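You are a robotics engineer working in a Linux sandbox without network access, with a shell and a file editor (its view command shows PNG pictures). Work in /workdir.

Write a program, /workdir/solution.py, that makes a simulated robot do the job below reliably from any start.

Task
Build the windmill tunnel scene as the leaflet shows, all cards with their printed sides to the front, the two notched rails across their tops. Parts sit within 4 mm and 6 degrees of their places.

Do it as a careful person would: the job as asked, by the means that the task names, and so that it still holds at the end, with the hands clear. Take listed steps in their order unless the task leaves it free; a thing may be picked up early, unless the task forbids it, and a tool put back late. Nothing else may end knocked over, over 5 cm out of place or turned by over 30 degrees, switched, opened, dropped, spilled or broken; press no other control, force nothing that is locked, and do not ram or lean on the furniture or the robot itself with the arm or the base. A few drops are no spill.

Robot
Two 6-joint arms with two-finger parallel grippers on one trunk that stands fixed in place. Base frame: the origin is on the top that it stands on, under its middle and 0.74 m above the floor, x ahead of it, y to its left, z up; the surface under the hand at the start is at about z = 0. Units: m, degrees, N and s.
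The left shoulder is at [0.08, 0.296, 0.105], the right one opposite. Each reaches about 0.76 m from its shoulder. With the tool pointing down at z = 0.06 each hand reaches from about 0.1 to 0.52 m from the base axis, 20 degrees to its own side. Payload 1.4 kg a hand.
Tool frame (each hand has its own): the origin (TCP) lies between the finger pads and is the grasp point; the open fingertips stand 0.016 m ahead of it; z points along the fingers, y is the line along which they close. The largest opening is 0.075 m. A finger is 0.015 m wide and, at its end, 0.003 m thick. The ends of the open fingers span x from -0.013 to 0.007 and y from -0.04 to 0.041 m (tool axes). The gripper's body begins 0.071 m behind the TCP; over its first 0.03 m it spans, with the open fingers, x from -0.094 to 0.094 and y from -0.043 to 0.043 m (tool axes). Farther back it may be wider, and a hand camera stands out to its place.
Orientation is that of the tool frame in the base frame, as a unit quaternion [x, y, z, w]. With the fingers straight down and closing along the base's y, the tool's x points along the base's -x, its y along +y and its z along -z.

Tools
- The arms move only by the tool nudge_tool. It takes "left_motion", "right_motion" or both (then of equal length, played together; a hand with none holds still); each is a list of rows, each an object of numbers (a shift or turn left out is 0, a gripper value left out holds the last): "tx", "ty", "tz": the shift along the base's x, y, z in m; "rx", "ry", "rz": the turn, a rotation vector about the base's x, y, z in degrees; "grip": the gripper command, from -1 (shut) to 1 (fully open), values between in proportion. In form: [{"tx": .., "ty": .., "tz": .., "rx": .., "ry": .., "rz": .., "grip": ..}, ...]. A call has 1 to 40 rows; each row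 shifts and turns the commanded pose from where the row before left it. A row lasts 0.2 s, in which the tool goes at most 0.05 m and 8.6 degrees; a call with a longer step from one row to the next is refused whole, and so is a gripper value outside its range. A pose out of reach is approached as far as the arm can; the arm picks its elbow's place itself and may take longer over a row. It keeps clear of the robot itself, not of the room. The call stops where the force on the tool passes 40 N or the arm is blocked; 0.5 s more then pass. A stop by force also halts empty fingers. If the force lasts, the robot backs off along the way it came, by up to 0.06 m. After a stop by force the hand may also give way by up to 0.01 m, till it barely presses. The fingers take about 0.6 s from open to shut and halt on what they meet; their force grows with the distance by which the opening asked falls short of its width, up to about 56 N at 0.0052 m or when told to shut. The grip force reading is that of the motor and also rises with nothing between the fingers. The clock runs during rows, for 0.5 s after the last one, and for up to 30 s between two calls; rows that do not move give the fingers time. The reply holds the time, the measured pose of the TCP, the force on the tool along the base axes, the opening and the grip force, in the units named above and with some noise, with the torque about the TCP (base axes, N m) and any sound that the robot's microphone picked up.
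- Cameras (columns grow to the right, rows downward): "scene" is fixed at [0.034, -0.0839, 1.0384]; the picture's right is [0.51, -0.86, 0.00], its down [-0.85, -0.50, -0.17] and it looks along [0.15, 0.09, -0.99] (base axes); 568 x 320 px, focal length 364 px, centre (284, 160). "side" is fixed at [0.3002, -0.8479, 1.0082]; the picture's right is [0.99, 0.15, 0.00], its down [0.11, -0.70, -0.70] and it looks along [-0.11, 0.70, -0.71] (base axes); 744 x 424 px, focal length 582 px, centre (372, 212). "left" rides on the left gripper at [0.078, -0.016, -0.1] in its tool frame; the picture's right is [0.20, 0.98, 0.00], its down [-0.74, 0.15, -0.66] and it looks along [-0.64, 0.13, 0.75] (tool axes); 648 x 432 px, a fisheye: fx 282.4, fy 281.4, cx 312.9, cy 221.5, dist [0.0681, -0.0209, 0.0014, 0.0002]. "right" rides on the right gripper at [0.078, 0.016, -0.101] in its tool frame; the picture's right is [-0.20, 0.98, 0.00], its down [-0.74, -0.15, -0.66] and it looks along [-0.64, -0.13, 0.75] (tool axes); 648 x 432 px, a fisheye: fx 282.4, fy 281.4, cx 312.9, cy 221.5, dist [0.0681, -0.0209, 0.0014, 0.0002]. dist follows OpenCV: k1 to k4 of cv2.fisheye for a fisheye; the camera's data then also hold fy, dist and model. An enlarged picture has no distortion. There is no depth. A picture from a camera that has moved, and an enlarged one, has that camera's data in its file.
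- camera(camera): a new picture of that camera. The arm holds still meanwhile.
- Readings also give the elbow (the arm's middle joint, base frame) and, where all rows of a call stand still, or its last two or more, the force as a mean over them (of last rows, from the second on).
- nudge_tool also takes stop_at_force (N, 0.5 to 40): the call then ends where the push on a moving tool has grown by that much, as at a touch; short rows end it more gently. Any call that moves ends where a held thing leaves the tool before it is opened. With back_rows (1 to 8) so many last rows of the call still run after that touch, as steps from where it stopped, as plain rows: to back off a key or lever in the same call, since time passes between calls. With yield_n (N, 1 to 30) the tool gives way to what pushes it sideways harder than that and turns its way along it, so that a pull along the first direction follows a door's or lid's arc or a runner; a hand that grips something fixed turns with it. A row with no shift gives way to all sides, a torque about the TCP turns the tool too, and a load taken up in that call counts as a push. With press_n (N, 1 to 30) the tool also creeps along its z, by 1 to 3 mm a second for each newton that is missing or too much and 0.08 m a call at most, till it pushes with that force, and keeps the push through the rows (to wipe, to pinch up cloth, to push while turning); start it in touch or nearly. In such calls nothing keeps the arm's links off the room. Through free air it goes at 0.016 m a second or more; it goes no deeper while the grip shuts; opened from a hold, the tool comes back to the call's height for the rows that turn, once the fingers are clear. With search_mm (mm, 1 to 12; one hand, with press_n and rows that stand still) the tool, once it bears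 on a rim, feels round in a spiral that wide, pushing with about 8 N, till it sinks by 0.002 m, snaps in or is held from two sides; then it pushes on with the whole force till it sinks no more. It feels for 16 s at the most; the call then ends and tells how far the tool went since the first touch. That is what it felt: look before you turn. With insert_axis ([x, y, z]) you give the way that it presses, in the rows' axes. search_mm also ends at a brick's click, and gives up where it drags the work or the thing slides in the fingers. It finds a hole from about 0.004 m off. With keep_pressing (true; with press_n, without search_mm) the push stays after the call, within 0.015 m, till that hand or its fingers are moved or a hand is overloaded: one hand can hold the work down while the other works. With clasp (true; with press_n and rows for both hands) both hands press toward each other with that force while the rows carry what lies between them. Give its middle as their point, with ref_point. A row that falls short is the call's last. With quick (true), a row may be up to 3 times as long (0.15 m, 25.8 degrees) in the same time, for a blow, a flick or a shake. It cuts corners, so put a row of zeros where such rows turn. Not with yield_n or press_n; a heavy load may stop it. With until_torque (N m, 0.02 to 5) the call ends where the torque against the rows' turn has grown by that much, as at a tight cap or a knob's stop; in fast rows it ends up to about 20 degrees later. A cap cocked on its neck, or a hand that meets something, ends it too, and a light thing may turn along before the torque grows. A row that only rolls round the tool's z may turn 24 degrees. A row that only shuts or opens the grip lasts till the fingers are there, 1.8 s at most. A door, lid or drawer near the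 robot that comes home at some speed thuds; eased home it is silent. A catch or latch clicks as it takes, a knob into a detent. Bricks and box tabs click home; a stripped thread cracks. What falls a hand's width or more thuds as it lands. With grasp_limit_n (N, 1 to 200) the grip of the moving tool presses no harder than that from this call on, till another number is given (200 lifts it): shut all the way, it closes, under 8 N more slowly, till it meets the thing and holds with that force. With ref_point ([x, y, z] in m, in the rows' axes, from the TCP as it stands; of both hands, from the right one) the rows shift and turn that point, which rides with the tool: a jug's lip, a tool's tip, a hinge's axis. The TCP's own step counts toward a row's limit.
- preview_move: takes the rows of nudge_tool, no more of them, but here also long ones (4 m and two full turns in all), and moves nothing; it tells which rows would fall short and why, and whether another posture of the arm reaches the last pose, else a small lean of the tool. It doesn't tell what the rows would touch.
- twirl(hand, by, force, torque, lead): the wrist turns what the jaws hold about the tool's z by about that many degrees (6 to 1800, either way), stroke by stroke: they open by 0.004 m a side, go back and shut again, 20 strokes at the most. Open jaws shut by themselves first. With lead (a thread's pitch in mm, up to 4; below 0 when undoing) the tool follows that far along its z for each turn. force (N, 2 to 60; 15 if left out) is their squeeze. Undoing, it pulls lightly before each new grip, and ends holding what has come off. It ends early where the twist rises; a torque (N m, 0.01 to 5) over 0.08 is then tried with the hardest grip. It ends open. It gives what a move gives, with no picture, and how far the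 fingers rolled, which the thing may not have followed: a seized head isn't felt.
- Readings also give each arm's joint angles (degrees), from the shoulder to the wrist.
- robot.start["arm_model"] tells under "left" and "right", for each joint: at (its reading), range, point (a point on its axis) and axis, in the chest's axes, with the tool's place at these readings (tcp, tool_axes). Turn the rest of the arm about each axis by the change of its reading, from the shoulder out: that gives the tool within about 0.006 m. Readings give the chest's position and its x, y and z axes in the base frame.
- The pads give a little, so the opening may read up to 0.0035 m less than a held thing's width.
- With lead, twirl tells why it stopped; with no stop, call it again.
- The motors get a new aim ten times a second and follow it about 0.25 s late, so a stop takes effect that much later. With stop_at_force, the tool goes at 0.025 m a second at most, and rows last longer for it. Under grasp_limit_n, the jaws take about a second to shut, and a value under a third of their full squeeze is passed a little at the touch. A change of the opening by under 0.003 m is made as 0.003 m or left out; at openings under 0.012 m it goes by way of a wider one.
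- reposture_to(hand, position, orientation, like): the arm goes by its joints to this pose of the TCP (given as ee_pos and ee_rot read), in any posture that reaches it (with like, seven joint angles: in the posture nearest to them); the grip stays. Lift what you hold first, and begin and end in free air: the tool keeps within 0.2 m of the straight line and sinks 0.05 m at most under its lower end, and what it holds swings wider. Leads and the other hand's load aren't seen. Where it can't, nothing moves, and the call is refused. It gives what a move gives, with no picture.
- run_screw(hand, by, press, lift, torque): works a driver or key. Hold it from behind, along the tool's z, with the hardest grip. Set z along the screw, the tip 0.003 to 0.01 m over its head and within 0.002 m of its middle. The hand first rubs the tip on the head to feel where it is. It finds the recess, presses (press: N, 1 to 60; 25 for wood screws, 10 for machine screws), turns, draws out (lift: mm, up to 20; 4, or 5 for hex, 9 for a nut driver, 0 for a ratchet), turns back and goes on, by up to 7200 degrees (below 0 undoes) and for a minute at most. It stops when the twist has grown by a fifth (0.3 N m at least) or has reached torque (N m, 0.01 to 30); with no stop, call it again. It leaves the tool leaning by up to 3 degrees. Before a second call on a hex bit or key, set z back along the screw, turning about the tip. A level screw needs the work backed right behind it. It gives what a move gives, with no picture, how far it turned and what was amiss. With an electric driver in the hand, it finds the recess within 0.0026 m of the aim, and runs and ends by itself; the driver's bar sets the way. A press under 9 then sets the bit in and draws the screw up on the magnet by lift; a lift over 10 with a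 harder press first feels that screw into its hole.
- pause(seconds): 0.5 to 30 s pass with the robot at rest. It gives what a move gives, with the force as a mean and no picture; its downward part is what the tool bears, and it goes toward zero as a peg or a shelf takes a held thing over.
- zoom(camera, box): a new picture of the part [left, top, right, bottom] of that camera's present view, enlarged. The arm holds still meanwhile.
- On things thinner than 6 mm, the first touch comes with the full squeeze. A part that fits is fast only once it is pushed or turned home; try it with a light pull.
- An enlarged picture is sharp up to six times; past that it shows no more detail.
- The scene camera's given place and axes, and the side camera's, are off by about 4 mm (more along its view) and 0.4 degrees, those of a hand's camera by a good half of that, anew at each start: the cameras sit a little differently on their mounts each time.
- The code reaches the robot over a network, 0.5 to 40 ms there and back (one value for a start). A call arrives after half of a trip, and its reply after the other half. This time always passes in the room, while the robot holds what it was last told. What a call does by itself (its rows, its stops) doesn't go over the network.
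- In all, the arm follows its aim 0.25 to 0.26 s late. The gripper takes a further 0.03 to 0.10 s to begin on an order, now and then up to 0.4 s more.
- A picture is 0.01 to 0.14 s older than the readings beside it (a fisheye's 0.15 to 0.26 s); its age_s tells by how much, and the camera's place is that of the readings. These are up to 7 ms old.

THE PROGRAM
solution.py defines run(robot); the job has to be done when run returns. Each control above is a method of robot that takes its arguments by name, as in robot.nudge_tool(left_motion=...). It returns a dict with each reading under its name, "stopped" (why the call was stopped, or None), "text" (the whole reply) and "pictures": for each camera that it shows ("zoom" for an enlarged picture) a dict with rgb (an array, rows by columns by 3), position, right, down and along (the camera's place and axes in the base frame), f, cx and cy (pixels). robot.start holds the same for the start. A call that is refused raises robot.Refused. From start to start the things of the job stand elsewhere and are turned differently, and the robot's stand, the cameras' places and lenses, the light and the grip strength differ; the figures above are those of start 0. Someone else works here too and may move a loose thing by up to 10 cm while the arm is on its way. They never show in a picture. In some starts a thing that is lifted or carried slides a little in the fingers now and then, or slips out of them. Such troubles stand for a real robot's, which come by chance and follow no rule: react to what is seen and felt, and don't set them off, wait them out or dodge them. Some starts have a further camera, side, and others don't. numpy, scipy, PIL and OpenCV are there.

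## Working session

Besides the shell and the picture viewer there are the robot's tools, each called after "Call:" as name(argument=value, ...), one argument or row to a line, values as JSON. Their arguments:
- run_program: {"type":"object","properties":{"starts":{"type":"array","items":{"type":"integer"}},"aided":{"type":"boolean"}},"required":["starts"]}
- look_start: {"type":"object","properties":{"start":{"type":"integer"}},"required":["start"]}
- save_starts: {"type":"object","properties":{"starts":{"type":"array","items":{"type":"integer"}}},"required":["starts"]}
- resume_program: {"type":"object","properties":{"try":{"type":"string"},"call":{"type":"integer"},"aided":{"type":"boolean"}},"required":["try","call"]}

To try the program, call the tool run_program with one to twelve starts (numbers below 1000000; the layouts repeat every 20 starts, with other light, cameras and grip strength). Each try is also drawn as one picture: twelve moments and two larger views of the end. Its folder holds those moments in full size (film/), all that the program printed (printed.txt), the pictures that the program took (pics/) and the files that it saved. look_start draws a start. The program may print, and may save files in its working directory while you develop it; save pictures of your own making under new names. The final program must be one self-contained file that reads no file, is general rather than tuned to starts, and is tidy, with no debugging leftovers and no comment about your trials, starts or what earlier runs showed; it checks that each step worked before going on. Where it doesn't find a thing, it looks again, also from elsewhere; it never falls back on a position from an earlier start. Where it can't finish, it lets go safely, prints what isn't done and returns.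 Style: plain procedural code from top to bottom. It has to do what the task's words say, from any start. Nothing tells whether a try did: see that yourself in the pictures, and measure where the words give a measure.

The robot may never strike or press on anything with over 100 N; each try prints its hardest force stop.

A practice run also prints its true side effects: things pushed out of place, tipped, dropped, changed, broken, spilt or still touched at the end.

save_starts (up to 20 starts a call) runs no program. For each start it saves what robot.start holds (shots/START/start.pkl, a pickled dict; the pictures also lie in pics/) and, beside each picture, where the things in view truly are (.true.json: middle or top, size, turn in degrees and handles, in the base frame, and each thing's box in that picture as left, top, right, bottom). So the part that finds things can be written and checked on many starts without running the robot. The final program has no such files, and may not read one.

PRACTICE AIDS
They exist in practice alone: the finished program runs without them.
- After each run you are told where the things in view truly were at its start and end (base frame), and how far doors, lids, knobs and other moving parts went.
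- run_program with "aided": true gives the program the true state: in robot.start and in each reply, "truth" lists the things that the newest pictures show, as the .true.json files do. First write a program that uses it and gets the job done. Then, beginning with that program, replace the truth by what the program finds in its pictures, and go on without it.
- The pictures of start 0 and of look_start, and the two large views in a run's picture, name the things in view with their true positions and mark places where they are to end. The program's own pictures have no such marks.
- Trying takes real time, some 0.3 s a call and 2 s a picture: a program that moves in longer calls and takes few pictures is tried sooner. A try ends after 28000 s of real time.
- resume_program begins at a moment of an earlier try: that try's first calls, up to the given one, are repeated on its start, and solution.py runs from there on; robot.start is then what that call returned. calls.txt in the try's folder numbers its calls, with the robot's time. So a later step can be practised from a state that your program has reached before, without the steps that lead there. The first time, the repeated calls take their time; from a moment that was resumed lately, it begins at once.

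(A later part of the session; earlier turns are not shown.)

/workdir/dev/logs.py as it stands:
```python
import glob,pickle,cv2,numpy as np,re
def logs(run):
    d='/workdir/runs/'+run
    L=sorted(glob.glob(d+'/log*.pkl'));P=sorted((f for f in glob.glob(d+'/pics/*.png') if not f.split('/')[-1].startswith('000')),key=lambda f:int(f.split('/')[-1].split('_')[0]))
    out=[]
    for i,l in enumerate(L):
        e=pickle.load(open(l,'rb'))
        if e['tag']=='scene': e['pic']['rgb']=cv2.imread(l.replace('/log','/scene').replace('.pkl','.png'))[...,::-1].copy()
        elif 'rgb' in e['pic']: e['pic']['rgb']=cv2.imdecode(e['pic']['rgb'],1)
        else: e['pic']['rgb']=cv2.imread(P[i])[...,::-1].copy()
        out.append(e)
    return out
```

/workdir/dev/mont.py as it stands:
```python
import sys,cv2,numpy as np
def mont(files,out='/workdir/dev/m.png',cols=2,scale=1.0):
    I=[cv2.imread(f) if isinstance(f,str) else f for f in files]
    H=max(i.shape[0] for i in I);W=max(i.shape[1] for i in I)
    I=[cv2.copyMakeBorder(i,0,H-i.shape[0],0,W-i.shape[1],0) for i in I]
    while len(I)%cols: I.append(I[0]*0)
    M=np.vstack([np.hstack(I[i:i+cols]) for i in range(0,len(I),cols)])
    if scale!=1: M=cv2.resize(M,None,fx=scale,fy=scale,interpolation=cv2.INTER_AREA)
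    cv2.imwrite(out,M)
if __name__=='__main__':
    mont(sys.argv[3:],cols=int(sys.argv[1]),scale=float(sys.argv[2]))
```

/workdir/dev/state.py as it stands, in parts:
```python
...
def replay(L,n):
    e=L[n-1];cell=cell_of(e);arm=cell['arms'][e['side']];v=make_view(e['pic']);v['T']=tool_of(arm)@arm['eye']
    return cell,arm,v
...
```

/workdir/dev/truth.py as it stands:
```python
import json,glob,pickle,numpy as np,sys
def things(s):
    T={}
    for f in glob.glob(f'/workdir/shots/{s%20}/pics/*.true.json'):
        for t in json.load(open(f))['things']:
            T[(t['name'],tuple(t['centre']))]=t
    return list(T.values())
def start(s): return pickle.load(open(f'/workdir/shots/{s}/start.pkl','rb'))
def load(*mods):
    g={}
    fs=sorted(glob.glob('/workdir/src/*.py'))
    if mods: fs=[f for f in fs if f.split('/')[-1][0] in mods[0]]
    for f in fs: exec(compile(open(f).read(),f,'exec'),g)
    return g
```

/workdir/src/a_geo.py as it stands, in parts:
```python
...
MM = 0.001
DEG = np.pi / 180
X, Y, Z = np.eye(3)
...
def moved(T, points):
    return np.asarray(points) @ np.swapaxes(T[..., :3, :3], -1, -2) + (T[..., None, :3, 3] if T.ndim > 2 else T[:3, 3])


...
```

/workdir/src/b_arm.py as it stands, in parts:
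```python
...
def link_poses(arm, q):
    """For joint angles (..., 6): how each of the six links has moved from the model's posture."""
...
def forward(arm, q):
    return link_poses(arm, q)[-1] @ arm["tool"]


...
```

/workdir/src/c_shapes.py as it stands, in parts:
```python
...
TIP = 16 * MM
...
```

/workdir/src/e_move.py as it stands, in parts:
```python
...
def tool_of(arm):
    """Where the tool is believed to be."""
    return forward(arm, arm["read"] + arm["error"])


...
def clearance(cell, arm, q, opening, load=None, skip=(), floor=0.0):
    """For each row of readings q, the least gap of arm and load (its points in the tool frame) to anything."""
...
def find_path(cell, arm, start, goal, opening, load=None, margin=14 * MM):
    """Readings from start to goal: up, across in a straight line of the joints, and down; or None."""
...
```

```bash
cd /workdir/runs; sed -n 1,200p 018_start33/notes.txt | cut -c1-220
```

```text
[8] left 6 misfit 2.9 [-0.4  0.   1.8  6.4 -1.3  0.2] [-0.3  3.2  0.1] [374.3  99.2]
[14] right 6 misfit 2.8 [-0.7  0.3  0.2 -0.8 -0.5  2.1] [ 0.2  0.7 -0.4] [378.  101.1]
[14] == light left merit -1.1 0.0 base [82.  0.] [ 0. -0. -1.] [ 0.  0. 10.]
[15]   found light 0.76 [ 6.1 -1.8 -2.4]
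[15] took light opening 35.8
[16]   look [[-1.1, -5.2, 16.4], [-1.1, -5.2, 16.3]]
[17]   look [[-0.1, 0.7, 0.0], [-0.1, 0.7, 0.1]]
[17]   left -1.6
[18]   set light match 0.91 [ 0.8 -0.4 -0.4] [-0.   0.1 -0. ]
[18] == blue left merit -1.4 0.0 base [44.  0.] [ 0.  -0.1 -1. ] [ 0.  0. 98.]
[19]   found blue 0.86 [ 7.1  1.1 -1.5]
[19] took blue opening 1.5
[19]   watch seen 0.96 facing 0.76 [ 42.9  -7.  104.3  34.5  86.3  26.2] True
[21]   watched [[-0.0, -0.3, 0.0], [0.5, -0.3, 0.3]]
[21]   look [[0.4, 1.6, 16.4], [0.6, 1.6, 13.7]]
[22]   look [[1.7, -1.2, 0.2], [1.3, -1.2, 0.6]]
[23]   look [[-2.5, 0.3, -3.6], [-2.1, 0.3, -2.8]]
[24]   look [[-0.8, -0.9, 0.7], [-1.0, -0.9, 0.7]]
[24]   left -1.6
[25]   set blue match 0.83 [ 0.1 -0.2  0. ] [0.  0.1 0. ]
[26]   over [[0.1, -0.6, 0.5], [0.5, -0.6, 0.3]] [-0.1  0.  -0.2]
[26] == red left merit -3.4 0.0 base [22.  0.] [ 0.  -0.3 -0.9] [ 0. 30. 98.]
[27]   found red 0.79 [ 9.  -4.2  6.5]
[27] cut short: stopped in row 3 (left hand): the force on the tool passed its limit at 40 N (the readings are from after the stop); the commanded pose is now the measured one []
[27] cut short: stopped in row 2 (left hand): the force on the tool passed its limit at 40 N (the readings are from after the stop); the commanded pose is now the measured one []
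[27] SETBACK the fingers don't get round the red
[27] cut short: None ['left hand out of reach, approached as far as the arm can: row 32 (row 32: joint 4 at its end (1 is at the shoulder); short by 0.009 m and 3.0 degrees)']
[29] == red right merit -4.0 0.0 base [22.  0.] [ 0.   0.6 -0.8] [  0. -15.  98.]
[30]   found red 0.84 [-5.2  3.6 -8.7]
[30] took red opening 1.8
[30]   watch seen 0.96 facing 0.75 [  2.4 -52.5 112.   69.1  67.   -7.5] True
[32]   watched [[0.6, 1.9, -0.1], [1.0, 1.9, 0.3]]
[32]   look [[2.8, -3.7, 12.3], [3.2, -3.7, 10.2]]
[33]   look [[-1.5, 1.7, 0.4], [-2.6, 1.7, 0.4]]
[34]   look [[0.3, -0.1, -0.9], [0.3, -0.1, -0.8]]
[34]   left -0.5
[35]   set red match 0.76 [ 0.1 -0.3 -0. ] [-0.  -0.1  0.1]
[36]   over [[0.3, 0.0, 1.1], [0.1, 0.0, 1.1]] [ 0.  -0.4  0.1]
[36] == green right merit -3.9 0.0 base [0. 0.] [ 0.   0.4 -0.9] [  0. -15.  98.]
[37]   found green 0.84 [-0.5 -1.6 -0.5]
[37] took green opening 1.8
[37]   watch seen 0.96 facing 0.75 [ 22.6 -61.  126.8  54.   81.1  11.4] True
[39]   watched [[0.6, 11.0, -0.2], [0.2, 11.0, 0.2]]
[39]   look [[2.7, 7.0, 11.2], [2.2, 7.0, 11.6]]
[40]   look [[-0.7, 1.5, 0.4], [-1.6, 1.5, 0.2]]
[41]   look [[0.4, -1.1, 1.4], [0.1, -1.1, 1.5]]
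[41]   left 15.3
[43]   watched [[0.6, -10.8, 0.7], [0.4, -10.8, 0.6]]
[43]   look [[1.7, -11.8, 7.7], [1.8, -11.8, 7.9]]
[44]   look [[1.2, -1.3, 1.6], [1.7, -1.3, 1.9]]
[45]   look [[-0.1, -0.7, -0.1], [0.2, -0.7, -0.2]]
[45]   left 12.4
[47]   watched [[0.1, 0.3, 0.0], [0.1, 0.3, 0.0]]
[47]   look [[-1.9, -1.1, 4.7], [-1.9, -1.1, 4.9]]
[48]   look [[-0.7, 0.3, -0.4], [-0.8, 0.3, -0.3]]
[48]   left 13.5
[50]   watched [[-0.6, 0.2, 0.3], [-0.5, 0.2, 0.5]]
[50]   look [[3.5, 0.9, 3.3], [3.9, 0.9, 3.3]]
[51]   look [[0.1, 0.6, 0.3], [-0.4, 0.6, 0.8]]
[51]   left -1.0
[52]   set green match 0.81 [0.1 0.3 0. ] [-0.  -1.7  0. ]
[53]   over [[0.2, 1.1, 1.1], [0.1, 1.1, 1.2]] [ 0.1 -2.2  0. ]
[53] == yellow left merit -2.0 0.0 base [-22.   0.] [ 0.  -0.1 -1. ] [ 0.  0. 98.]
[54]   found yellow 0.89 [-0.4 -0.  -0.4]
[54] took yellow opening 1.8
[54]   watch seen 0.96 facing 0.78 [ 51.9 -36.6 131.6  30.3  90.4  39. ] True
[56]   watched [[0.1, -0.4, 0.3], [0.4, -0.4, -0.4]]
[56]   look [[-12.6, 5.9, -1.6], [-11.3, 5.3, 11.0]]
[57]   look [[-2.6, 0.0, -1.4], [-2.0, 0.0, -1.4]]
[58]   look [[1.2, -1.2, 1.8], [1.0, -1.2, 1.1]]
[58]   left -1.8
[59]   set yellow match 0.84 [0.  0.4 0. ] [0.  0.2 0. ]
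[60]   over [[0.0, -0.4, 0.8], [0.4, -0.4, 0.7]] [-0.1 -0.2 -0.2]
[60] == pink right merit -2.9 0.0 base [-44.   0.] [ 0.   0.4 -0.9] [ 0.  0. 98.]
[61]   found pink 0.83 [0.8 0.8 0. ]
[61] took pink opening 1.8
[61]   watch seen 0.96 facing 0.77 [ 54.9 -48.7 117.3  61.1 107.2  39.8] True
[63]   watched [[-0.0, -0.1, 0.7], [-0.1, -0.1, 1.0]]
[63]   look [[3.2, -7.6, 9.9], [3.0, -7.7, 8.0]]
[64]   look [[-0.3, 0.1, 0.0], [-0.1, 0.1, 0.1]]
[64]   left -0.9
[65]   set pink match 0.85 [0.1 0.  0. ] [-0.  -1.8 -0. ]
[66]   over [[0.6, 0.9, 0.4], [-0.0, 0.9, 1.1]] [ 0.3 -2.5  0.3]
[66] == cream left merit -2.1 0.0 base [-66.   0.] [ 0.  -0.1 -1. ] [ 0.  0. 98.]
[67]   found cream 0.64 [1.2 0.8 0.1]
[67] took cream opening 1.5
[67]   watch seen 0.96 facing 0.78 [ 64.2 -42.5 133.   35.4 100.6  46.2] True
[69]   watched [[0.1, -0.4, 1.2], [0.1, -0.4, 0.7]]
[69]   look [[-12.6, 8.6, -0.5], [-11.6, 7.9, 12.7]]
[70]   look [[-1.4, -0.1, -0.1], [-1.4, -0.1, 0.1]]
[70]   left -1.6
[71]   set cream match 0.83 [ 0.  -0.3  0. ] [0.  1.2 0. ]
[72]   over [[-0.1, -0.8, 0.1], [0.6, -0.8, -0.1]] [-0.1  1.4 -0.3]
[72] == rail 1 left merit -3.1 0.0 base [-11. -45.] [-0.4  0.  -0.9] [22.  0. 17.]
[72]   watch seen 1.00 facing 0.56 [ 57.4   4.  119.8  82.9  95.9 -79.7] True
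[74]   found rail 1 0.69 [-3.  -1.1  0.6]
[74] took rail 1 opening 11.2
[74]   watch seen 0.90 facing 0.78 [ 33.7 -26.7 120.8  28.3  69.9 -18.2] True
[76]   watched [[2.7, 0.7, -14.4], [1.6, 0.2, 2.6]]
[76]   look [[8.1, 12.4, -1.7], [8.0, 9.7, 2.8]]
[77]   look [[1.1, 2.2, 0.6], [1.0, 1.7, 0.9]]
[78]   look [[-0.1, 0.2, -1.2], [-0.1, 0.0, -1.3]]
[78]   left 8.4
[80]   watched [[-0.0, 0.1, 1.0], [-0.0, 0.1, 0.8]]
[80]   look [[-0.9, 0.1, 3.7], [-0.9, 0.1, 4.7]]
[81]   look [[-1.4, -0.4, 0.8], [-1.4, -0.3, 0.9]]
[81]   left -0.2
[82]   set rail 1 match 0.89 [3.1 0.2 0.3] [-0.2 -0.  -0.1]
[83]   over [[3.2, 0.7, 0.0], [3.1, 0.3, -0.2]] [-0.9  0.1 -0.2]
[83] == rail 2 left merit -1.1 0.0 base [-11.  45.] [ 0.2  0.  -1. ] [ 0.   0.  15.2]
[83]   watch seen 1.00 facing 0.73 [-53.9  -3.1 124.5  70.5  46.3 -70.7] True
[85]   found rail 2 0.74 [-0.4  0.5 -0.7]
[85] took rail 2 opening 11.1
[85]   watch seen 0.90 facing 0.84 [ 23.9 -16.2  92.1  64.9  53.5 -31.3] True
[87]   watched [[0.2, 0.3, 0.3], [0.2, -0.2, 0.8]]
[87]   look [[-13.8, -7.2, 12.1], [-14.1, -6.3, 2.5]]
[88]   look [[-0.1, -2.1, -1.3], [-0.1, -2.8, -0.1]]
[89]   look [[0.7, 0.4, 1.2], [0.7, 0.8, 1.2]]
[89]   left -1.7
[90]   set rail 2 match 0.55 [-1.3 -1.1 -0.5] [ 0.1 -0.  -0.1]
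[91]   over [[-2.6, 0.8, 12.5], [-2.7, -1.9, 13.1]] [ 2.  -0.3 -1.1]
[91] == title right merit -2.4 0.0 base [-95.   0.] [ 0.   0.3 -0.9] [ 0.  9. 27.]
[92]   found title 0.76 [-0.   0.8  0.2]
[92] took title opening 1.4
[92]   watch seen 0.89 facing 0.71 [109.  -32.6 118.7  83.3 137.5  82. ] True
[92] cut short: None ['left hand out of reach, approached as far as the arm can: row 6 (row 6: joint 4 at its end (1 is at the shoulder); short by 0.014 m and 2.0 degrees)']
[92]   watch seen 0.89 facing 0.67 [ 96.2 -49.6 124.6  73.8 130.3  78.9] True
[92] cut short: None ['left hand out of reach, approached as far as the arm can: row 2 (row 2: joint 4 at its end (1 is at the shoulder); short by 0.013 m and 1.0 degrees)']
[92]   watch seen 0.89 facing 0.65 [100.2 -46.6 121.7  77.4 131.8  71.7] True
[94]   look [[3.6, -7.5, 8.9], [3.1, -7.5, 8.1]]
[95]   look [[-0.9, 1.1, -0.0], [-0.8, 1.1, 0.4]]
[95]   left -1.7
[96]   over [[-0.3, 0.1, 11.9], [-0.1, 0.1, 11.9]] [  0.  -10.   -0.2]
[97]   set title match 0.82 [0.1 0.5 0. ] [-0.   1.6 -0.1]
[98]   over [[0.2, 0.2, 0.9], [0.1, 0.2, 1.0]] [0.1 0.4 0. ]
```

```bash
cd /workdir/dev; python3 mont.py 4 0.62 ../runs/018_start39/fit0{03,04,05,06,07,08,09,10,11,12,13,14}.jpg; cat t22.py; python3 t22.py 018; grep -n "^19\|^ *19" lay.txt | head
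```

```text
from state import *
import sys
for d in sorted(sum((glob.glob('/workdir/runs/%s_*'%a) for a in sys.argv[1:]),[])):
    N=[l for l in open(d+'/notes.txt') if 'misfit' in l]
    fs=sorted(glob.glob(d+'/log*.pkl'));n=int(N[-1][1:].split(']')[0]);e=pickle.load(open(fs[n],'rb'));e1=pickle.load(open(fs[1],'rb'))
    tb=[t for t in e1['truth'] if t['name'].startswith('slotted')][0];D=inv(truth_pose(tb))@e['things']['base']['T']
    print(d[-7:],[' '.join(l.split()[2:5]) for l in N],'base err',D[:2,3]/MM,'%.1f'%(yaw_of(D)/DEG),*[a['error']/DEG for a in e['arms'].values()])
start20 ['6 misfit 1.7', '6 misfit 2.4'] base err [2.2 0.1] -0.1 [-0.5  0.   0.3 -0.3 -0.5 -0.5] [ 0.1 -0.1  0.6 -0.6  2.1 -3.3]
start29 ['6 misfit 1.4', '6 misfit 1.5'] base err [1.1 0.4] 0.1 [ 0.2  0.  -0.2 -4.8  1.4  2.3] [-0.2  0.4 -0.3 -2.1 -0.3  2.6]
start31 ['6 misfit 1.9', '6 misfit 2.5'] base err [3.1 0.1] 0.4 [-0.6 -0.1  1.5  3.1 -0.1  0.2] [-0.9  0.1 -0.1  0.6 -1.7 -3.5]
start32 ['6 misfit 1.8', '6 misfit 1.8'] base err [ 2.8 -0.8] 0.2 [-0.  -0.2 -0.3  0.4  2.4  1.6] [ 0.1  0.1  0.1 -1.2  1.2  0.2]
start33 ['6 misfit 2.9', '6 misfit 2.8'] base err [3.1 0.8] 0.4 [-1.2  0.   1.8  6.4 -1.2  0.3] [-0.7  0.3  0.2 -0.8 -0.5  2.1]
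start34 ['6 misfit 1.8', '6 misfit 1.8'] base err [2.1 0.3] 0.4 [-0.1 -0.3  0.3 -0.3  1.1  5.2] [-0.1  0.3 -0.2 -0.4  0.2  6.6]
start35 ['6 misfit 3.6', '6 misfit 3.5'] base err [ 2.6 -1. ] 0.4 [-0.4 -0.3  0.5 -0.7  0.3 -0.6] [-0.4 -0.   0.2  1.8 -0.5 -2.3]
start36 ['6 misfit 1.9', '6 misfit 2.3'] base err [4.  1.3] 0.4 [-0.6  0.   0.2  1.7 -1.3 -2.2] [-0.   0.3  0.3 -2.2  1.9 -5.3]
start38 ['6 misfit 2.1', '6 misfit 2.1'] base err [2.1 0.6] -0.2 [ 0.  -0.2 -0.  -0.2  1.5 -2.5] [ 0.4 -0.   0.6  2.2  2.  -0.2]
start39 ['6 misfit 4.9', '6 misfit 4.8'] base err [8.7 5. ] 1.4 [-1.7 -0.1  0.8  3.2 -0.7 -0.8] [ 0.   0.5  1.4  4.7  1.3 -3.1]
```

View /workdir/dev/m.png

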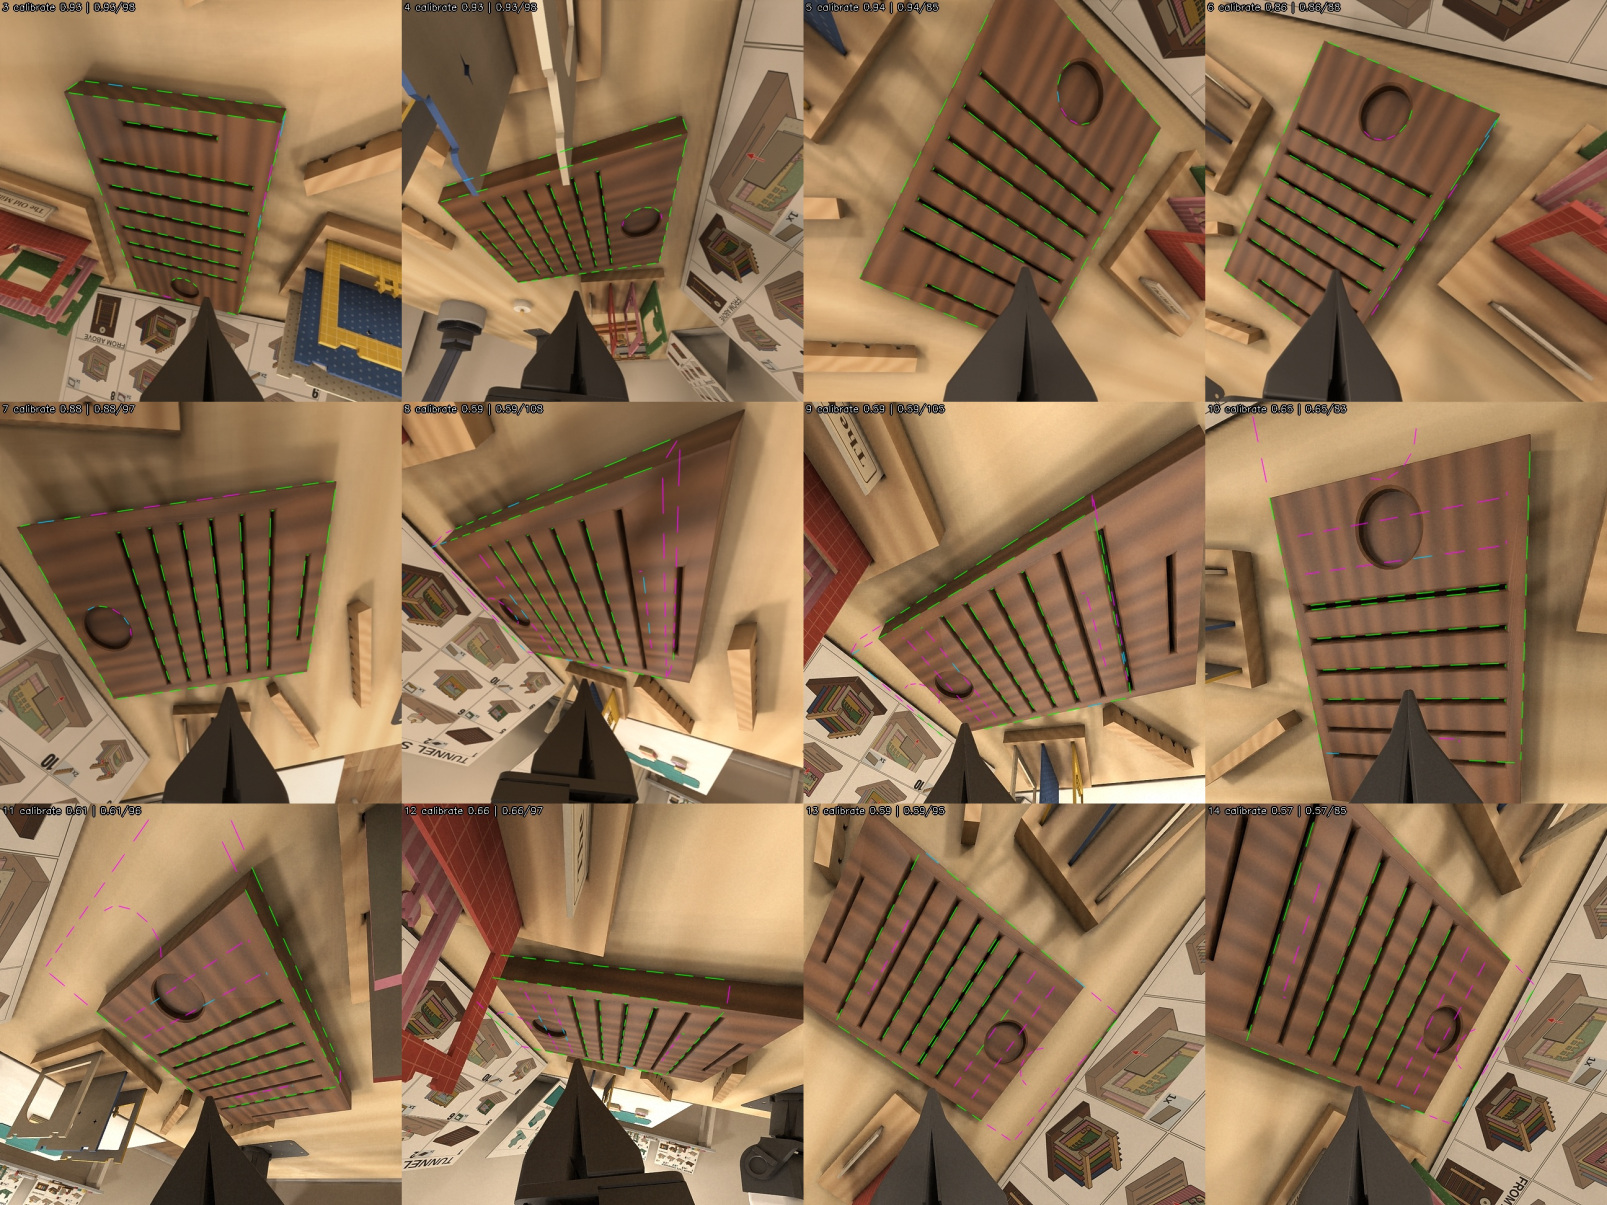

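```bash
cd /workdir/dev; cat > t30.py <<'E'
from state import *
import sys
run=sys.argv[1];key=sys.argv[2]
prev=None
for i,f in enumerate(sorted(glob.glob('/workdir/runs/%s/log*.pkl'%run))):
    e=pickle.load(open(f,'rb'))
    for t in e['truth'] or []:
        if key in t['name']:
            c=np.r_[t['centre']/MM,t['yaw'],t['tilt']]
            if prev is None or abs(c-prev).max()>1.5: print(i+1,e['tag'],e.get('side'),t['name'],c)
            prev=c
E
python3 t30.py 018_start39 slotted; sed -n 1,45p ../runs/018_start39/calls.txt | cut -c1-150
```

```text
1 3.6 s nudge_tool
2 7.9 s nudge_tool
3 7.9 s zoom
4 7.9 s zoom
5 8.0 s zoom
6 8.0 s zoom
7 8.0 s zoom
8 8.0 s zoom
9 8.1 s camera
10 11.8 s nudge_tool
11 11.8 s zoom
12 16.3 s nudge_tool
13 16.3 s zoom
14 19.5 s nudge_tool
15 19.5 s zoom
16 22.1 s nudge_tool
17 22.1 s zoom
18 30.4 s nudge_tool
19 30.4 s zoom
20 33.1 s nudge_tool
21 33.1 s zoom
22 38.8 s nudge_tool
23 46.2 s nudge_tool
24 46.2 s zoom
25 51.2 s nudge_tool
26 51.2 s zoom
27 54.0 s nudge_tool
28 54.0 s zoom
29 57.5 s nudge_tool
30 57.5 s zoom
31 63.6 s nudge_tool
32 63.6 s zoom
33 66.4 s nudge_tool
34 66.4 s zoom
35 74.4 s nudge_tool
36 74.6 s preview_move
37 74.7 s preview_move
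38 74.7 s preview_move
39 74.7 s preview_move
40 74.7 s preview_move
41 74.7 s preview_move
42 74.7 s preview_move
43 74.7 s preview_move
44 81.2 s nudge_tool
45 81.2 s zoomTraceback (most recent call last):
  File "/workdir/dev/t30.py", line 9, in <module>
    c=np.r_[t['centre']/MM,t['yaw'],t['tilt']]
            ~~~~~~~~~~~^~~
TypeError: unsupported operand type(s) for /: 'list' and 'float'
```

```bash
cd /workdir/dev; sed -i "s/t\['centre'\]\/MM/np.array(t['centre'])\/MM/" t30.py; python3 t30.py 018_start39 slotted; python3 t30.py 018_start39 rack | head -20
```

```text
1 scene None slotted base [338. 151.  12. -96.   0.]
8 hand left slotted base [308. 149.  12. -95.   0.]
3 hand left card rack [ 374.  343.   10. -104.    0.]
4 hand left card rack [ 365.  -43.   10. -104.    0.]
5 hand left card rack [ 374.  343.   10. -104.    0.]
5 hand left card rack [ 365.  -43.   10. -104.    0.]
6 hand left card rack [ 374.  343.   10. -104.    0.]
7 hand left card rack [ 365.  -43.   10. -104.    0.]
8 hand left card rack [ 374.  343.   10. -104.    0.]
8 hand left card rack [ 365.  -43.   10. -104.    0.]
9 hand right card rack [ 374.  343.   10. -104.    0.]
10 hand right card rack [ 365.  -43.   10. -104.    0.]
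10 hand right card rack [ 374.  343.   10. -104.    0.]
11 hand right card rack [ 365.  -43.   10. -104.    0.]
11 hand right card rack [ 374.  343.   10. -104.    0.]
12 hand right card rack [ 365.  -43.   10. -104.    0.]
12 hand right card rack [ 374.  343.   10. -104.    0.]
13 hand right card rack [ 365.  -43.   10. -104.    0.]
13 hand right card rack [ 374.  343.   10. -104.    0.]
14 hand right card rack [ 365.  -43.   10. -104.    0.]
14 hand right card rack [ 374.  343.   10. -104.    0.]
15 hand left card rack [ 365.  -43.   10. -104.    0.]
```

```bash
cd /workdir/dev; cat > /tmp/a.py <<'E'
from state import *
L=logs('018_start39')
c7,a7,v7=replay(L,7);c8,a8,v8=replay(L,8)
p=find_path(c7,a7,a7['read'],a8['read'],0)
q=np.vstack([np.linspace(a,b,10) for a,b in zip([a7['read']]+p,p)])
print(len(p),clearance(c7,a7,q,0)/MM)
print(moved(forward(a7,q+a7['error']),TIP*Z[None])[:,0]/MM)
E
PYTHONPATH=. python3 /tmp/a.py; cat ../runs/018_start39/printed.txt; ls ../runs/018_start39 | grep -v "fit\|log"
```

```text
Setback: the blue doesn't go into its place
Setback: the rack 2 isn't where it was
Setback: the rack 2 isn't where it was
Setback: the rack 2 isn't where it was
Setback: the rack 2 isn't where it was
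Setback: the rack 2 isn't where it was
Setback: the rack 2 isn't where it was
Setback: the rack 2 isn't where it was
Setback: the rack 2 isn't where it was
TROUBLE the green couldn't be brought to its place
calls.txt
film
film.png
notes.txt
pics
printed.txt
scene001.png
scene045.png
scene063.png
scene066.png
scene069.png
scene072.png
scene075.png
scene078.png
scene081.png
scene084.png
scene086.png
solution.py
trace.txtTraceback (most recent call last):
  File "/tmp/a.py", line 1, in <module>
    from state import *
  File "/workdir/dev/state.py", line 2, in <module>
    from logs import logs
  File "/workdir/dev/logs.py", line 1, in <module>
    import glob,pickle,cv2,numpy as np,re
ModuleNotFoundError: No module named 'cv2'
```

```bash
cd /workdir/dev; echo $PYTHONPATH; cat > r.sh <<'E'
#!/bin/bash
# run a script from stdin with the dev helpers on the path
cd /workdir/dev; cat > /tmp/r_$$.py; PYTHONPATH=/workdir/dev:$PYTHONPATH python3 /tmp/r_$$.py "$@"
E
chmod +x r.sh; ./r.sh < /tmp/a.py
```

```text
1 [60.  60.  60.  60.  60.  60.  60.  60.  57.8 55.2]
[[318.5 174.1 125.2]
 [309.6 172.5 118.3]
 [301.7 171.5 112. ]
 [294.8 171.1 106.3]
 [288.8 170.9 101.1]
 [283.6 170.9  96.5]
 [279.2 171.   92.5]
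 [275.4 171.   89.1]
 [272.1 171.   86.2]
 [269.2 170.7  83.9]]
```

```bash
cd /workdir/dev; for k in yellow green "red " blue pink cream; do python3 t30.py 018_start33 "$k" | tail -5; done; grep -a "^\[27\]\|^\[7[4-9]\]\|^\[8[01]\]" ../runs/018_start33/trace.txt | cut -c1-420; python3 mont.py 3 0.8 ../runs/018_start33/fit0{27,76,78,80,83,91}.jpg
```

```text
57 hand left yellow fence card [351.  97.  84. -84.   0.]
58 hand left yellow fence card [354.  97.  87. -83.   0.]
59 hand left yellow fence card [353.  98.  66. -83.   0.]
82 hand left yellow fence card [352.  97.  66. -83.   2.]
90 hand left yellow fence card [351. 101.  73. -83.   8.]
48 hand right green tree card [371. 102.  85. -84.   4.]
49 hand right green tree card [373. 100.  89. -84.   4.]
51 hand right green tree card [371.  99.  86. -83.   4.]
52 hand right green tree card [373. 101.  66. -84.   2.]
90 hand left green tree card [372. 104.  73. -83.   8.]
85 hand left red clamp bar [ 238. -630.    5.  -90.    0.]
86 hand left red windmill card [395. 102.  66. -84.   2.]
99 scene None red clamp bar [ 238. -630.    5.  -90.    0.]
100 whole None red windmill card [395. 103.  66. -84.   2.]
100 whole None red clamp bar [ 238. -630.    5.  -90.    0.]
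22 hand left blue sky card [419. 105.  84. -83.   0.]
23 hand left blue sky card [417. 105.  82. -84.   1.]
24 hand left blue sky card [418. 104.  86. -83.   0.]
25 hand left blue sky card [419. 105.  66. -84.   0.]
79 hand left blue sky card [417. 105.  66. -84.   2.]
62 hand right pink tulip card [335.  89.  95. -83.   1.]
64 hand right pink tulip card [331.  95.  86. -84.   0.]
65 hand right pink tulip card [330.  96.  66. -84.   2.]
71 hand left pink tulip card [331.  96.  66. -84.   0.]
82 hand left pink tulip card [330.  95.  66. -84.   2.]
68 hand left cream arch card [296.  94.  92. -84.   6.]
70 hand left cream arch card [309.  92.  85. -84.   0.]
71 hand left cream arch card [311.  93.  66. -84.   1.]
79 hand left cream arch card [309.  93.  66. -84.   0.]
82 hand left cream arch card [308.  92.  66. -84.   2.]
[27] steer 3 | 13.8,-13.2,-14.1 16.6,-27.7,-11.8 26.7,-48.8,-18.1
[27] steer 2 | -3.5,2.1,6.9 -2.1,5.7,-0.7
[74] steer 4 | 24.6,-0.4,-15.8 17.2,-0.6,-12.0 12.4,0.1,-7.9 6.2,0.0,-4.9 -0.4,0.2,-0.1
[74] steer 3 | 4.3,0.2,-10.1 2.6,-0.4,-6.0 1.5,0.6,-4.3 -0.1,0.1,1.1
[74] steer 1 | -0.1,0.1,1.1
[74] steer 5 | -8.1,0.3,17.2 -7.4,-0.3,15.1 -3.9,0.4,10.3 -4.5,-0.4,6.7 -1.0,0.5,3.7 0.3,0.3,-0.0
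[76] steer 4 | -6.5,11.1,-4.7 -6.0,7.2,-2.6 -3.7,6.0,-2.4 -1.2,2.2,-1.3 -0.4,0.7,0.7 -0.4,0.7,0.8 -1.4,-2.0,1.1 0.4,0.1,-0.7
[77] steer 1 | -0.5,1.9,-1.2 0.9,1.4,-1.6 -1.4,0.7,0.7 -0.4,-0.1,1.1
[78] press 0.013469900377331845 | 10.6,0.2,-16.6 11.1,-0.4,-16.2 10.1,-0.4,-14.8 8.6,-0.1,-13.1 6.1,0.0,-9.8 6.9,1.2,-9.7 7.0,0.3,-9.1 5.9,0.9,-8.6 7.6,0.6,-7.3 7.0,1.3,-7.5 6.7,1.8,-8.1
[78] steer 4 | -6.7,1.8,13.0 -8.2,1.2,11.9 -10.9,-6.0,10.1 -4.3,-1.3,5.4 -0.1,1.2,-0.5
[80] steer 2 | 3.0,0.1,-3.0 2.8,1.7,-3.5 -0.9,0.0,0.7
[81] press 0.011736494354639696 | 12.8,-0.3,-17.8 10.4,-0.2,-16.3 10.0,1.0,-15.1 8.1,0.4,-13.3 6.7,0.2,-10.6 5.2,-0.4,-8.0 4.9,-0.3,-6.2 3.7,-0.3,-5.0 2.6,-0.5,-3.8 1.4,0.6,-2.5 3.4,0.2,-1.6 2.5,1.0,-1.7 2.2,1.3,-1.4 2.1,1.4,-1.3 2.0,1.4,-0.9
[81] steer 4 | -9.7,-0.1,15.7 -9.5,0.0,14.6 -9.7,-5.2,9.8 -3.7,-0.1,4.3 0.6,0.9,0.0
```

View /workdir/dev/m.png

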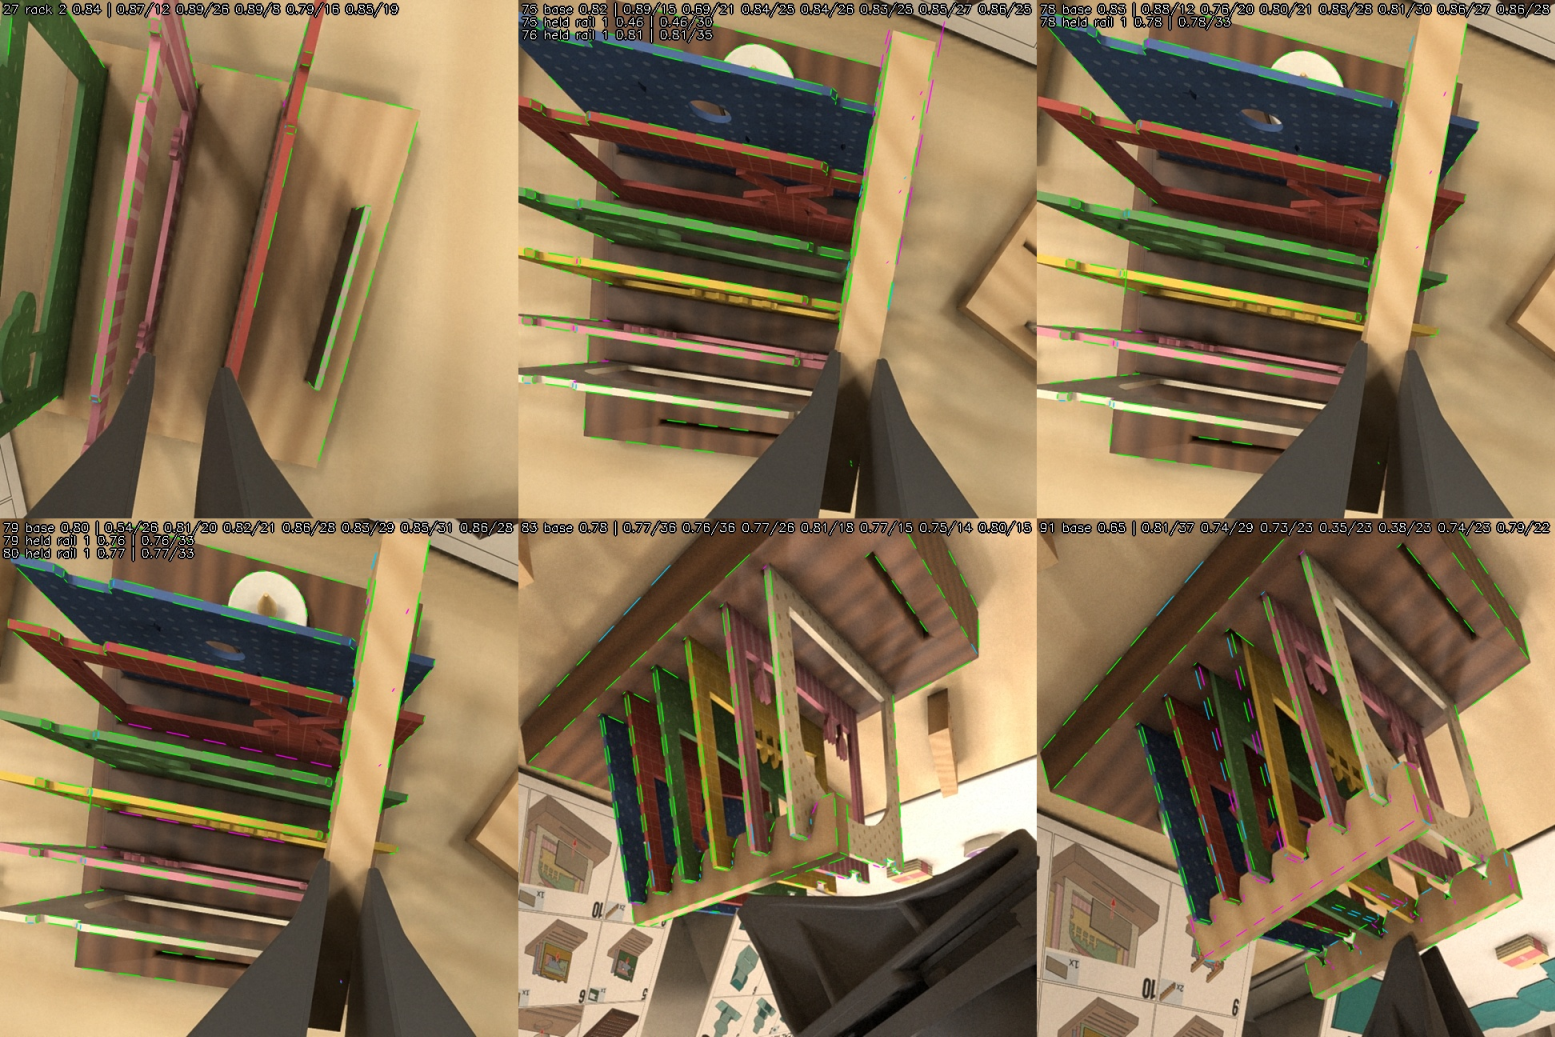

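```bash
cd /workdir/dev; grep -a "^\[8[5-9]\]" ../runs/018_start33/trace.txt | cut -c1-420; cat t26.py; python3 t26.py 018_start33 84 91;  python3 mont.py 3 0.8 ../runs/018_start33/fit0{87,89,90}.jpg
```

```text
[85] steer 4 | 12.6,9.7,-25.7 9.3,7.0,-18.5 6.9,4.7,-13.0 3.3,2.2,-7.2 -0.3,-0.5,-0.2
[85] steer 3 | -2.5,-0.4,-12.8 -1.7,0.2,-8.3 -0.8,-0.5,-3.9 -0.4,1.4,1.5 1.3,-0.4,-2.0 -0.6,0.0,0.9
[85] steer 1 | -0.6,0.0,0.9
[85] steer 5 | 3.3,0.4,18.7 2.6,1.5,15.2 2.5,-0.9,10.9 1.6,0.3,7.7 0.4,-0.2,4.8 -0.1,-0.1,-1.1
[87] steer 5 | 12.5,-6.6,-9.7 9.1,-5.5,-8.0 8.3,-3.5,-7.2 5.6,-2.9,-4.1 3.3,-1.3,-3.1 -0.5,-0.5,1.5 -0.7,-0.4,0.2
[88] steer 1 | 0.2,-2.5,0.7 0.6,0.6,0.3 -0.3,0.4,0.2
[89] press 0.011240801149310422 | -4.4,1.0,-21.7 -3.6,0.4,-21.1 -3.8,0.2,-18.1 -0.8,0.9,-15.4 -2.3,1.2,-15.2 -4.1,-1.2,-12.4 -1.9,-0.0,-10.3 -1.3,-0.7,-8.8 -1.7,0.3,-6.4 -0.6,0.0,-4.2 -2.1,-1.1,-2.3 -0.1,0.2,-2.5 -0.9,-0.6,-1.1 -1.2,-0.3,-0.8 -1.0,-0.3,-1.0 -0.8,-0.4,-0.6 -0.5,-0.6,-0.5 -0.7,-0.3,-0.5 -0.3,-1.0,-0.5 -0.9,-0.0,-0.1
[89] steer 6 | 4.3,-1.0,28.9 3.9,-0.9,27.9 4.4,0.1,24.4 3.8,0.3,16.5 0.8,-0.1,6.6 0.7,-0.3,5.1 0.3,0.2,-0.8
from state import *
import sys
# in-hand truth: true centre of the held part in the tool frame (base-relative), per picture
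run=sys.argv[1];a,b=int(sys.argv[2]),int(sys.argv[3])
for i in range(a,b+1):
    e=pickle.load(open('/workdir/runs/%s/log%03d.pkl'%(run,i),'rb'));c=cell_of(e)
    for arm in c['arms'].values():
        if arm['held']:
            it=arm['held'];tr=true_in_base(e,it);B=c['things']['base']['T']
            key={'rail':'notched','light':'battery','title':'white title'}.get(it['kind'],it['name'])
            t=min([t for t in e['truth'] if t['name'].startswith(key)] or [None],key=lambda t:t and np.linalg.norm(t['centre']-it['T'][:3,3]))
            print(i,e.get('side','')[:1],arm['side'][0],it['name'],'true-est (base frame)',None if tr is None else tr-est_in_base(B,it['T'],it),'tilt true',t and t['tilt'],'est %.1f'%(np.arccos(it['T'][2,2])/DEG),'open %.1f'%(arm['opening']/MM))
86 l l rail 2 true-est (base frame) [-0.7 -0.8  2.6] tilt true 4 est 4.0 open 11.1
87 r l rail 2 true-est (base frame) [-3.2 -1.3 -0. ] tilt true 4 est 3.9 open 11.1
88 l l rail 2 true-est (base frame) [-4.4 -2.9 -1.4] tilt true 0 est 0.7 open 11.1
89 l l rail 2 true-est (base frame) [-2.8 -0.7  0.6] tilt true 0 est 0.1 open 11.1
```

View /workdir/dev/m.png

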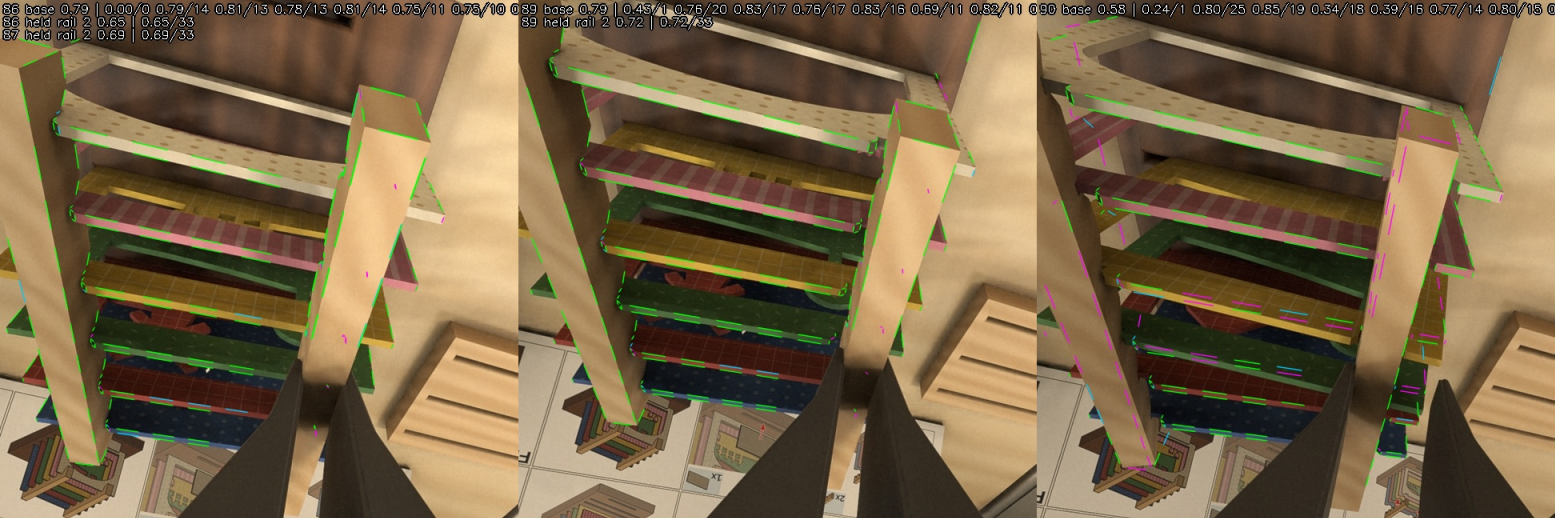

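```bash
cd /workdir/dev; ./r.sh <<'E'
from state import *
L=logs('018_start33')
c,a,v=replay(L,27)
print('read',a['read']/DEG,'cmd',a['command']/DEG,'lim',a['limits'].T/DEG, 'err',a['error']/DEG)
print(tool_of(a)[:3,3]/MM, tool_of(a)[:3,2])
o=c['arms']['right'];print(o['read']/DEG)
print(clearance(c,a,a['read'],0.014)/MM)
P=link_poses(a,a['read']+a['error'])
for i in range(6): print(i,moved(P[i],a['point'][i])/MM)
for n,t in c['things'].items(): print(n,t['T'][:3,3]/MM)
E
grep -n "" ../runs/018_start33/calls.txt | sed -n 150,200p | tr '\n' ';' | cut -c1-1500; ls ../runs/018_start33/film
```

```text
read [ 40.3  45.   37.9  73.3  72.8 111.7] cmd [ 40.3  46.2  36.7  81.3  72.6 112. ] lim [[-148.  -88.    2.  -88.    2. -118.]
 [ 173.  118.  175.   88.  178.  118.]] err [-1.2  0.   1.8  6.4 -1.2  0.3]
[441.1 -98.4 164.1] [-0.  -0.4 -0.9]
[-64.8 -14.8  85.7  69.4  90.1   0.1]
[26.9]
0 [ 95.1 300.2  61.3]
1 [110.6 287.6 102.2]
2 [255.8 169.7 288.7]
3 [440.9  19.3 370.7]
4 [485.8 -17.1 309.8]
5 [456.3   6.8 299.3]
base [380.4 100.3  -0.2]
cream [480.  313.5   3.6]
pink [ 444.1 -127.4    5. ]
yellow [407.5 313.5   3.4]
green [ 478.1 -139.4    5. ]
red [ 410.1 -116.4    5. ]
blue [424.2 105.1   7.7]
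title [ 376. -105.    5.]
light [462.  109.1  14.8]
rail 1 [187. 290.   0.]
rail 2 [295. 295.   0.]
rack 1 [443.7 313.3  -1.5]
rack 2 [ 427.2 -121.9    0. ]
150:150 190.8 s nudge_tool;151:151 192.2 s nudge_tool;152:152 192.9 s nudge_tool;153:153 193.7 s nudge_tool;154:154 194.4 s nudge_tool;155:155 195.1 s nudge_tool;156:156 195.9 s nudge_tool;157:157 196.6 s nudge_tool;158:158 197.4 s nudge_tool;159:159 198.1 s nudge_tool;160:160 198.9 s nudge_tool;161:161 199.0 s zoom;162:162 199.5 s zoom;163:163 207.8 s nudge_tool;164:164 213.4 s nudge_tool;165:165 213.6 s preview_move;166:166 213.6 s preview_move;167:167 213.6 s preview_move;168:168 213.6 s preview_move;169:169 213.7 s preview_move;170:170 213.7 s preview_move;171:171 213.7 s preview_move;172:172 213.8 s preview_move;173:173 220.9 s nudge_tool;174:174 221.0 s zoom;175:175 222.6 s nudge_tool;176:176 223.6 s nudge_tool;177:177 224.6 s nudge_tool;178:178 225.3 s nudge_tool;179:179 226.2 s nudge_tool;180:180 233.3 s nudge_tool;181:181 235.1 s nudge_tool;182:182 235.1 s zoom;183:183 235.2 s zoom;184:184 235.2 s zoom;185:185 235.2 s zoom;186:186 235.3 s camera;187:187 235.4 s preview_move;188:188 235.5 s preview_move;189:189 235.5 s preview_move;190:190 235.5 s preview_move;191:191 235.6 s preview_move;192:192 235.6 s preview_move;193:193 235.6 s preview_move;194:194 235.7 s preview_move;195:195 243.0 s nudge_tool;196:196 243.1 s zoom;197:197 244.7 s nudge_tool;198:198 245.4 s nudge_tool;199:199 246.2 s nudge_tool;200:200 246.9 s nudge_tool;
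00_0s.png
01_40s.png
02_88s.png
03_126s.png
04_177s.png
05_235s.png
06_291s.png
07_401s.png
08_563s.png
09_701s.png
10_831s.png
11_888s.png
```

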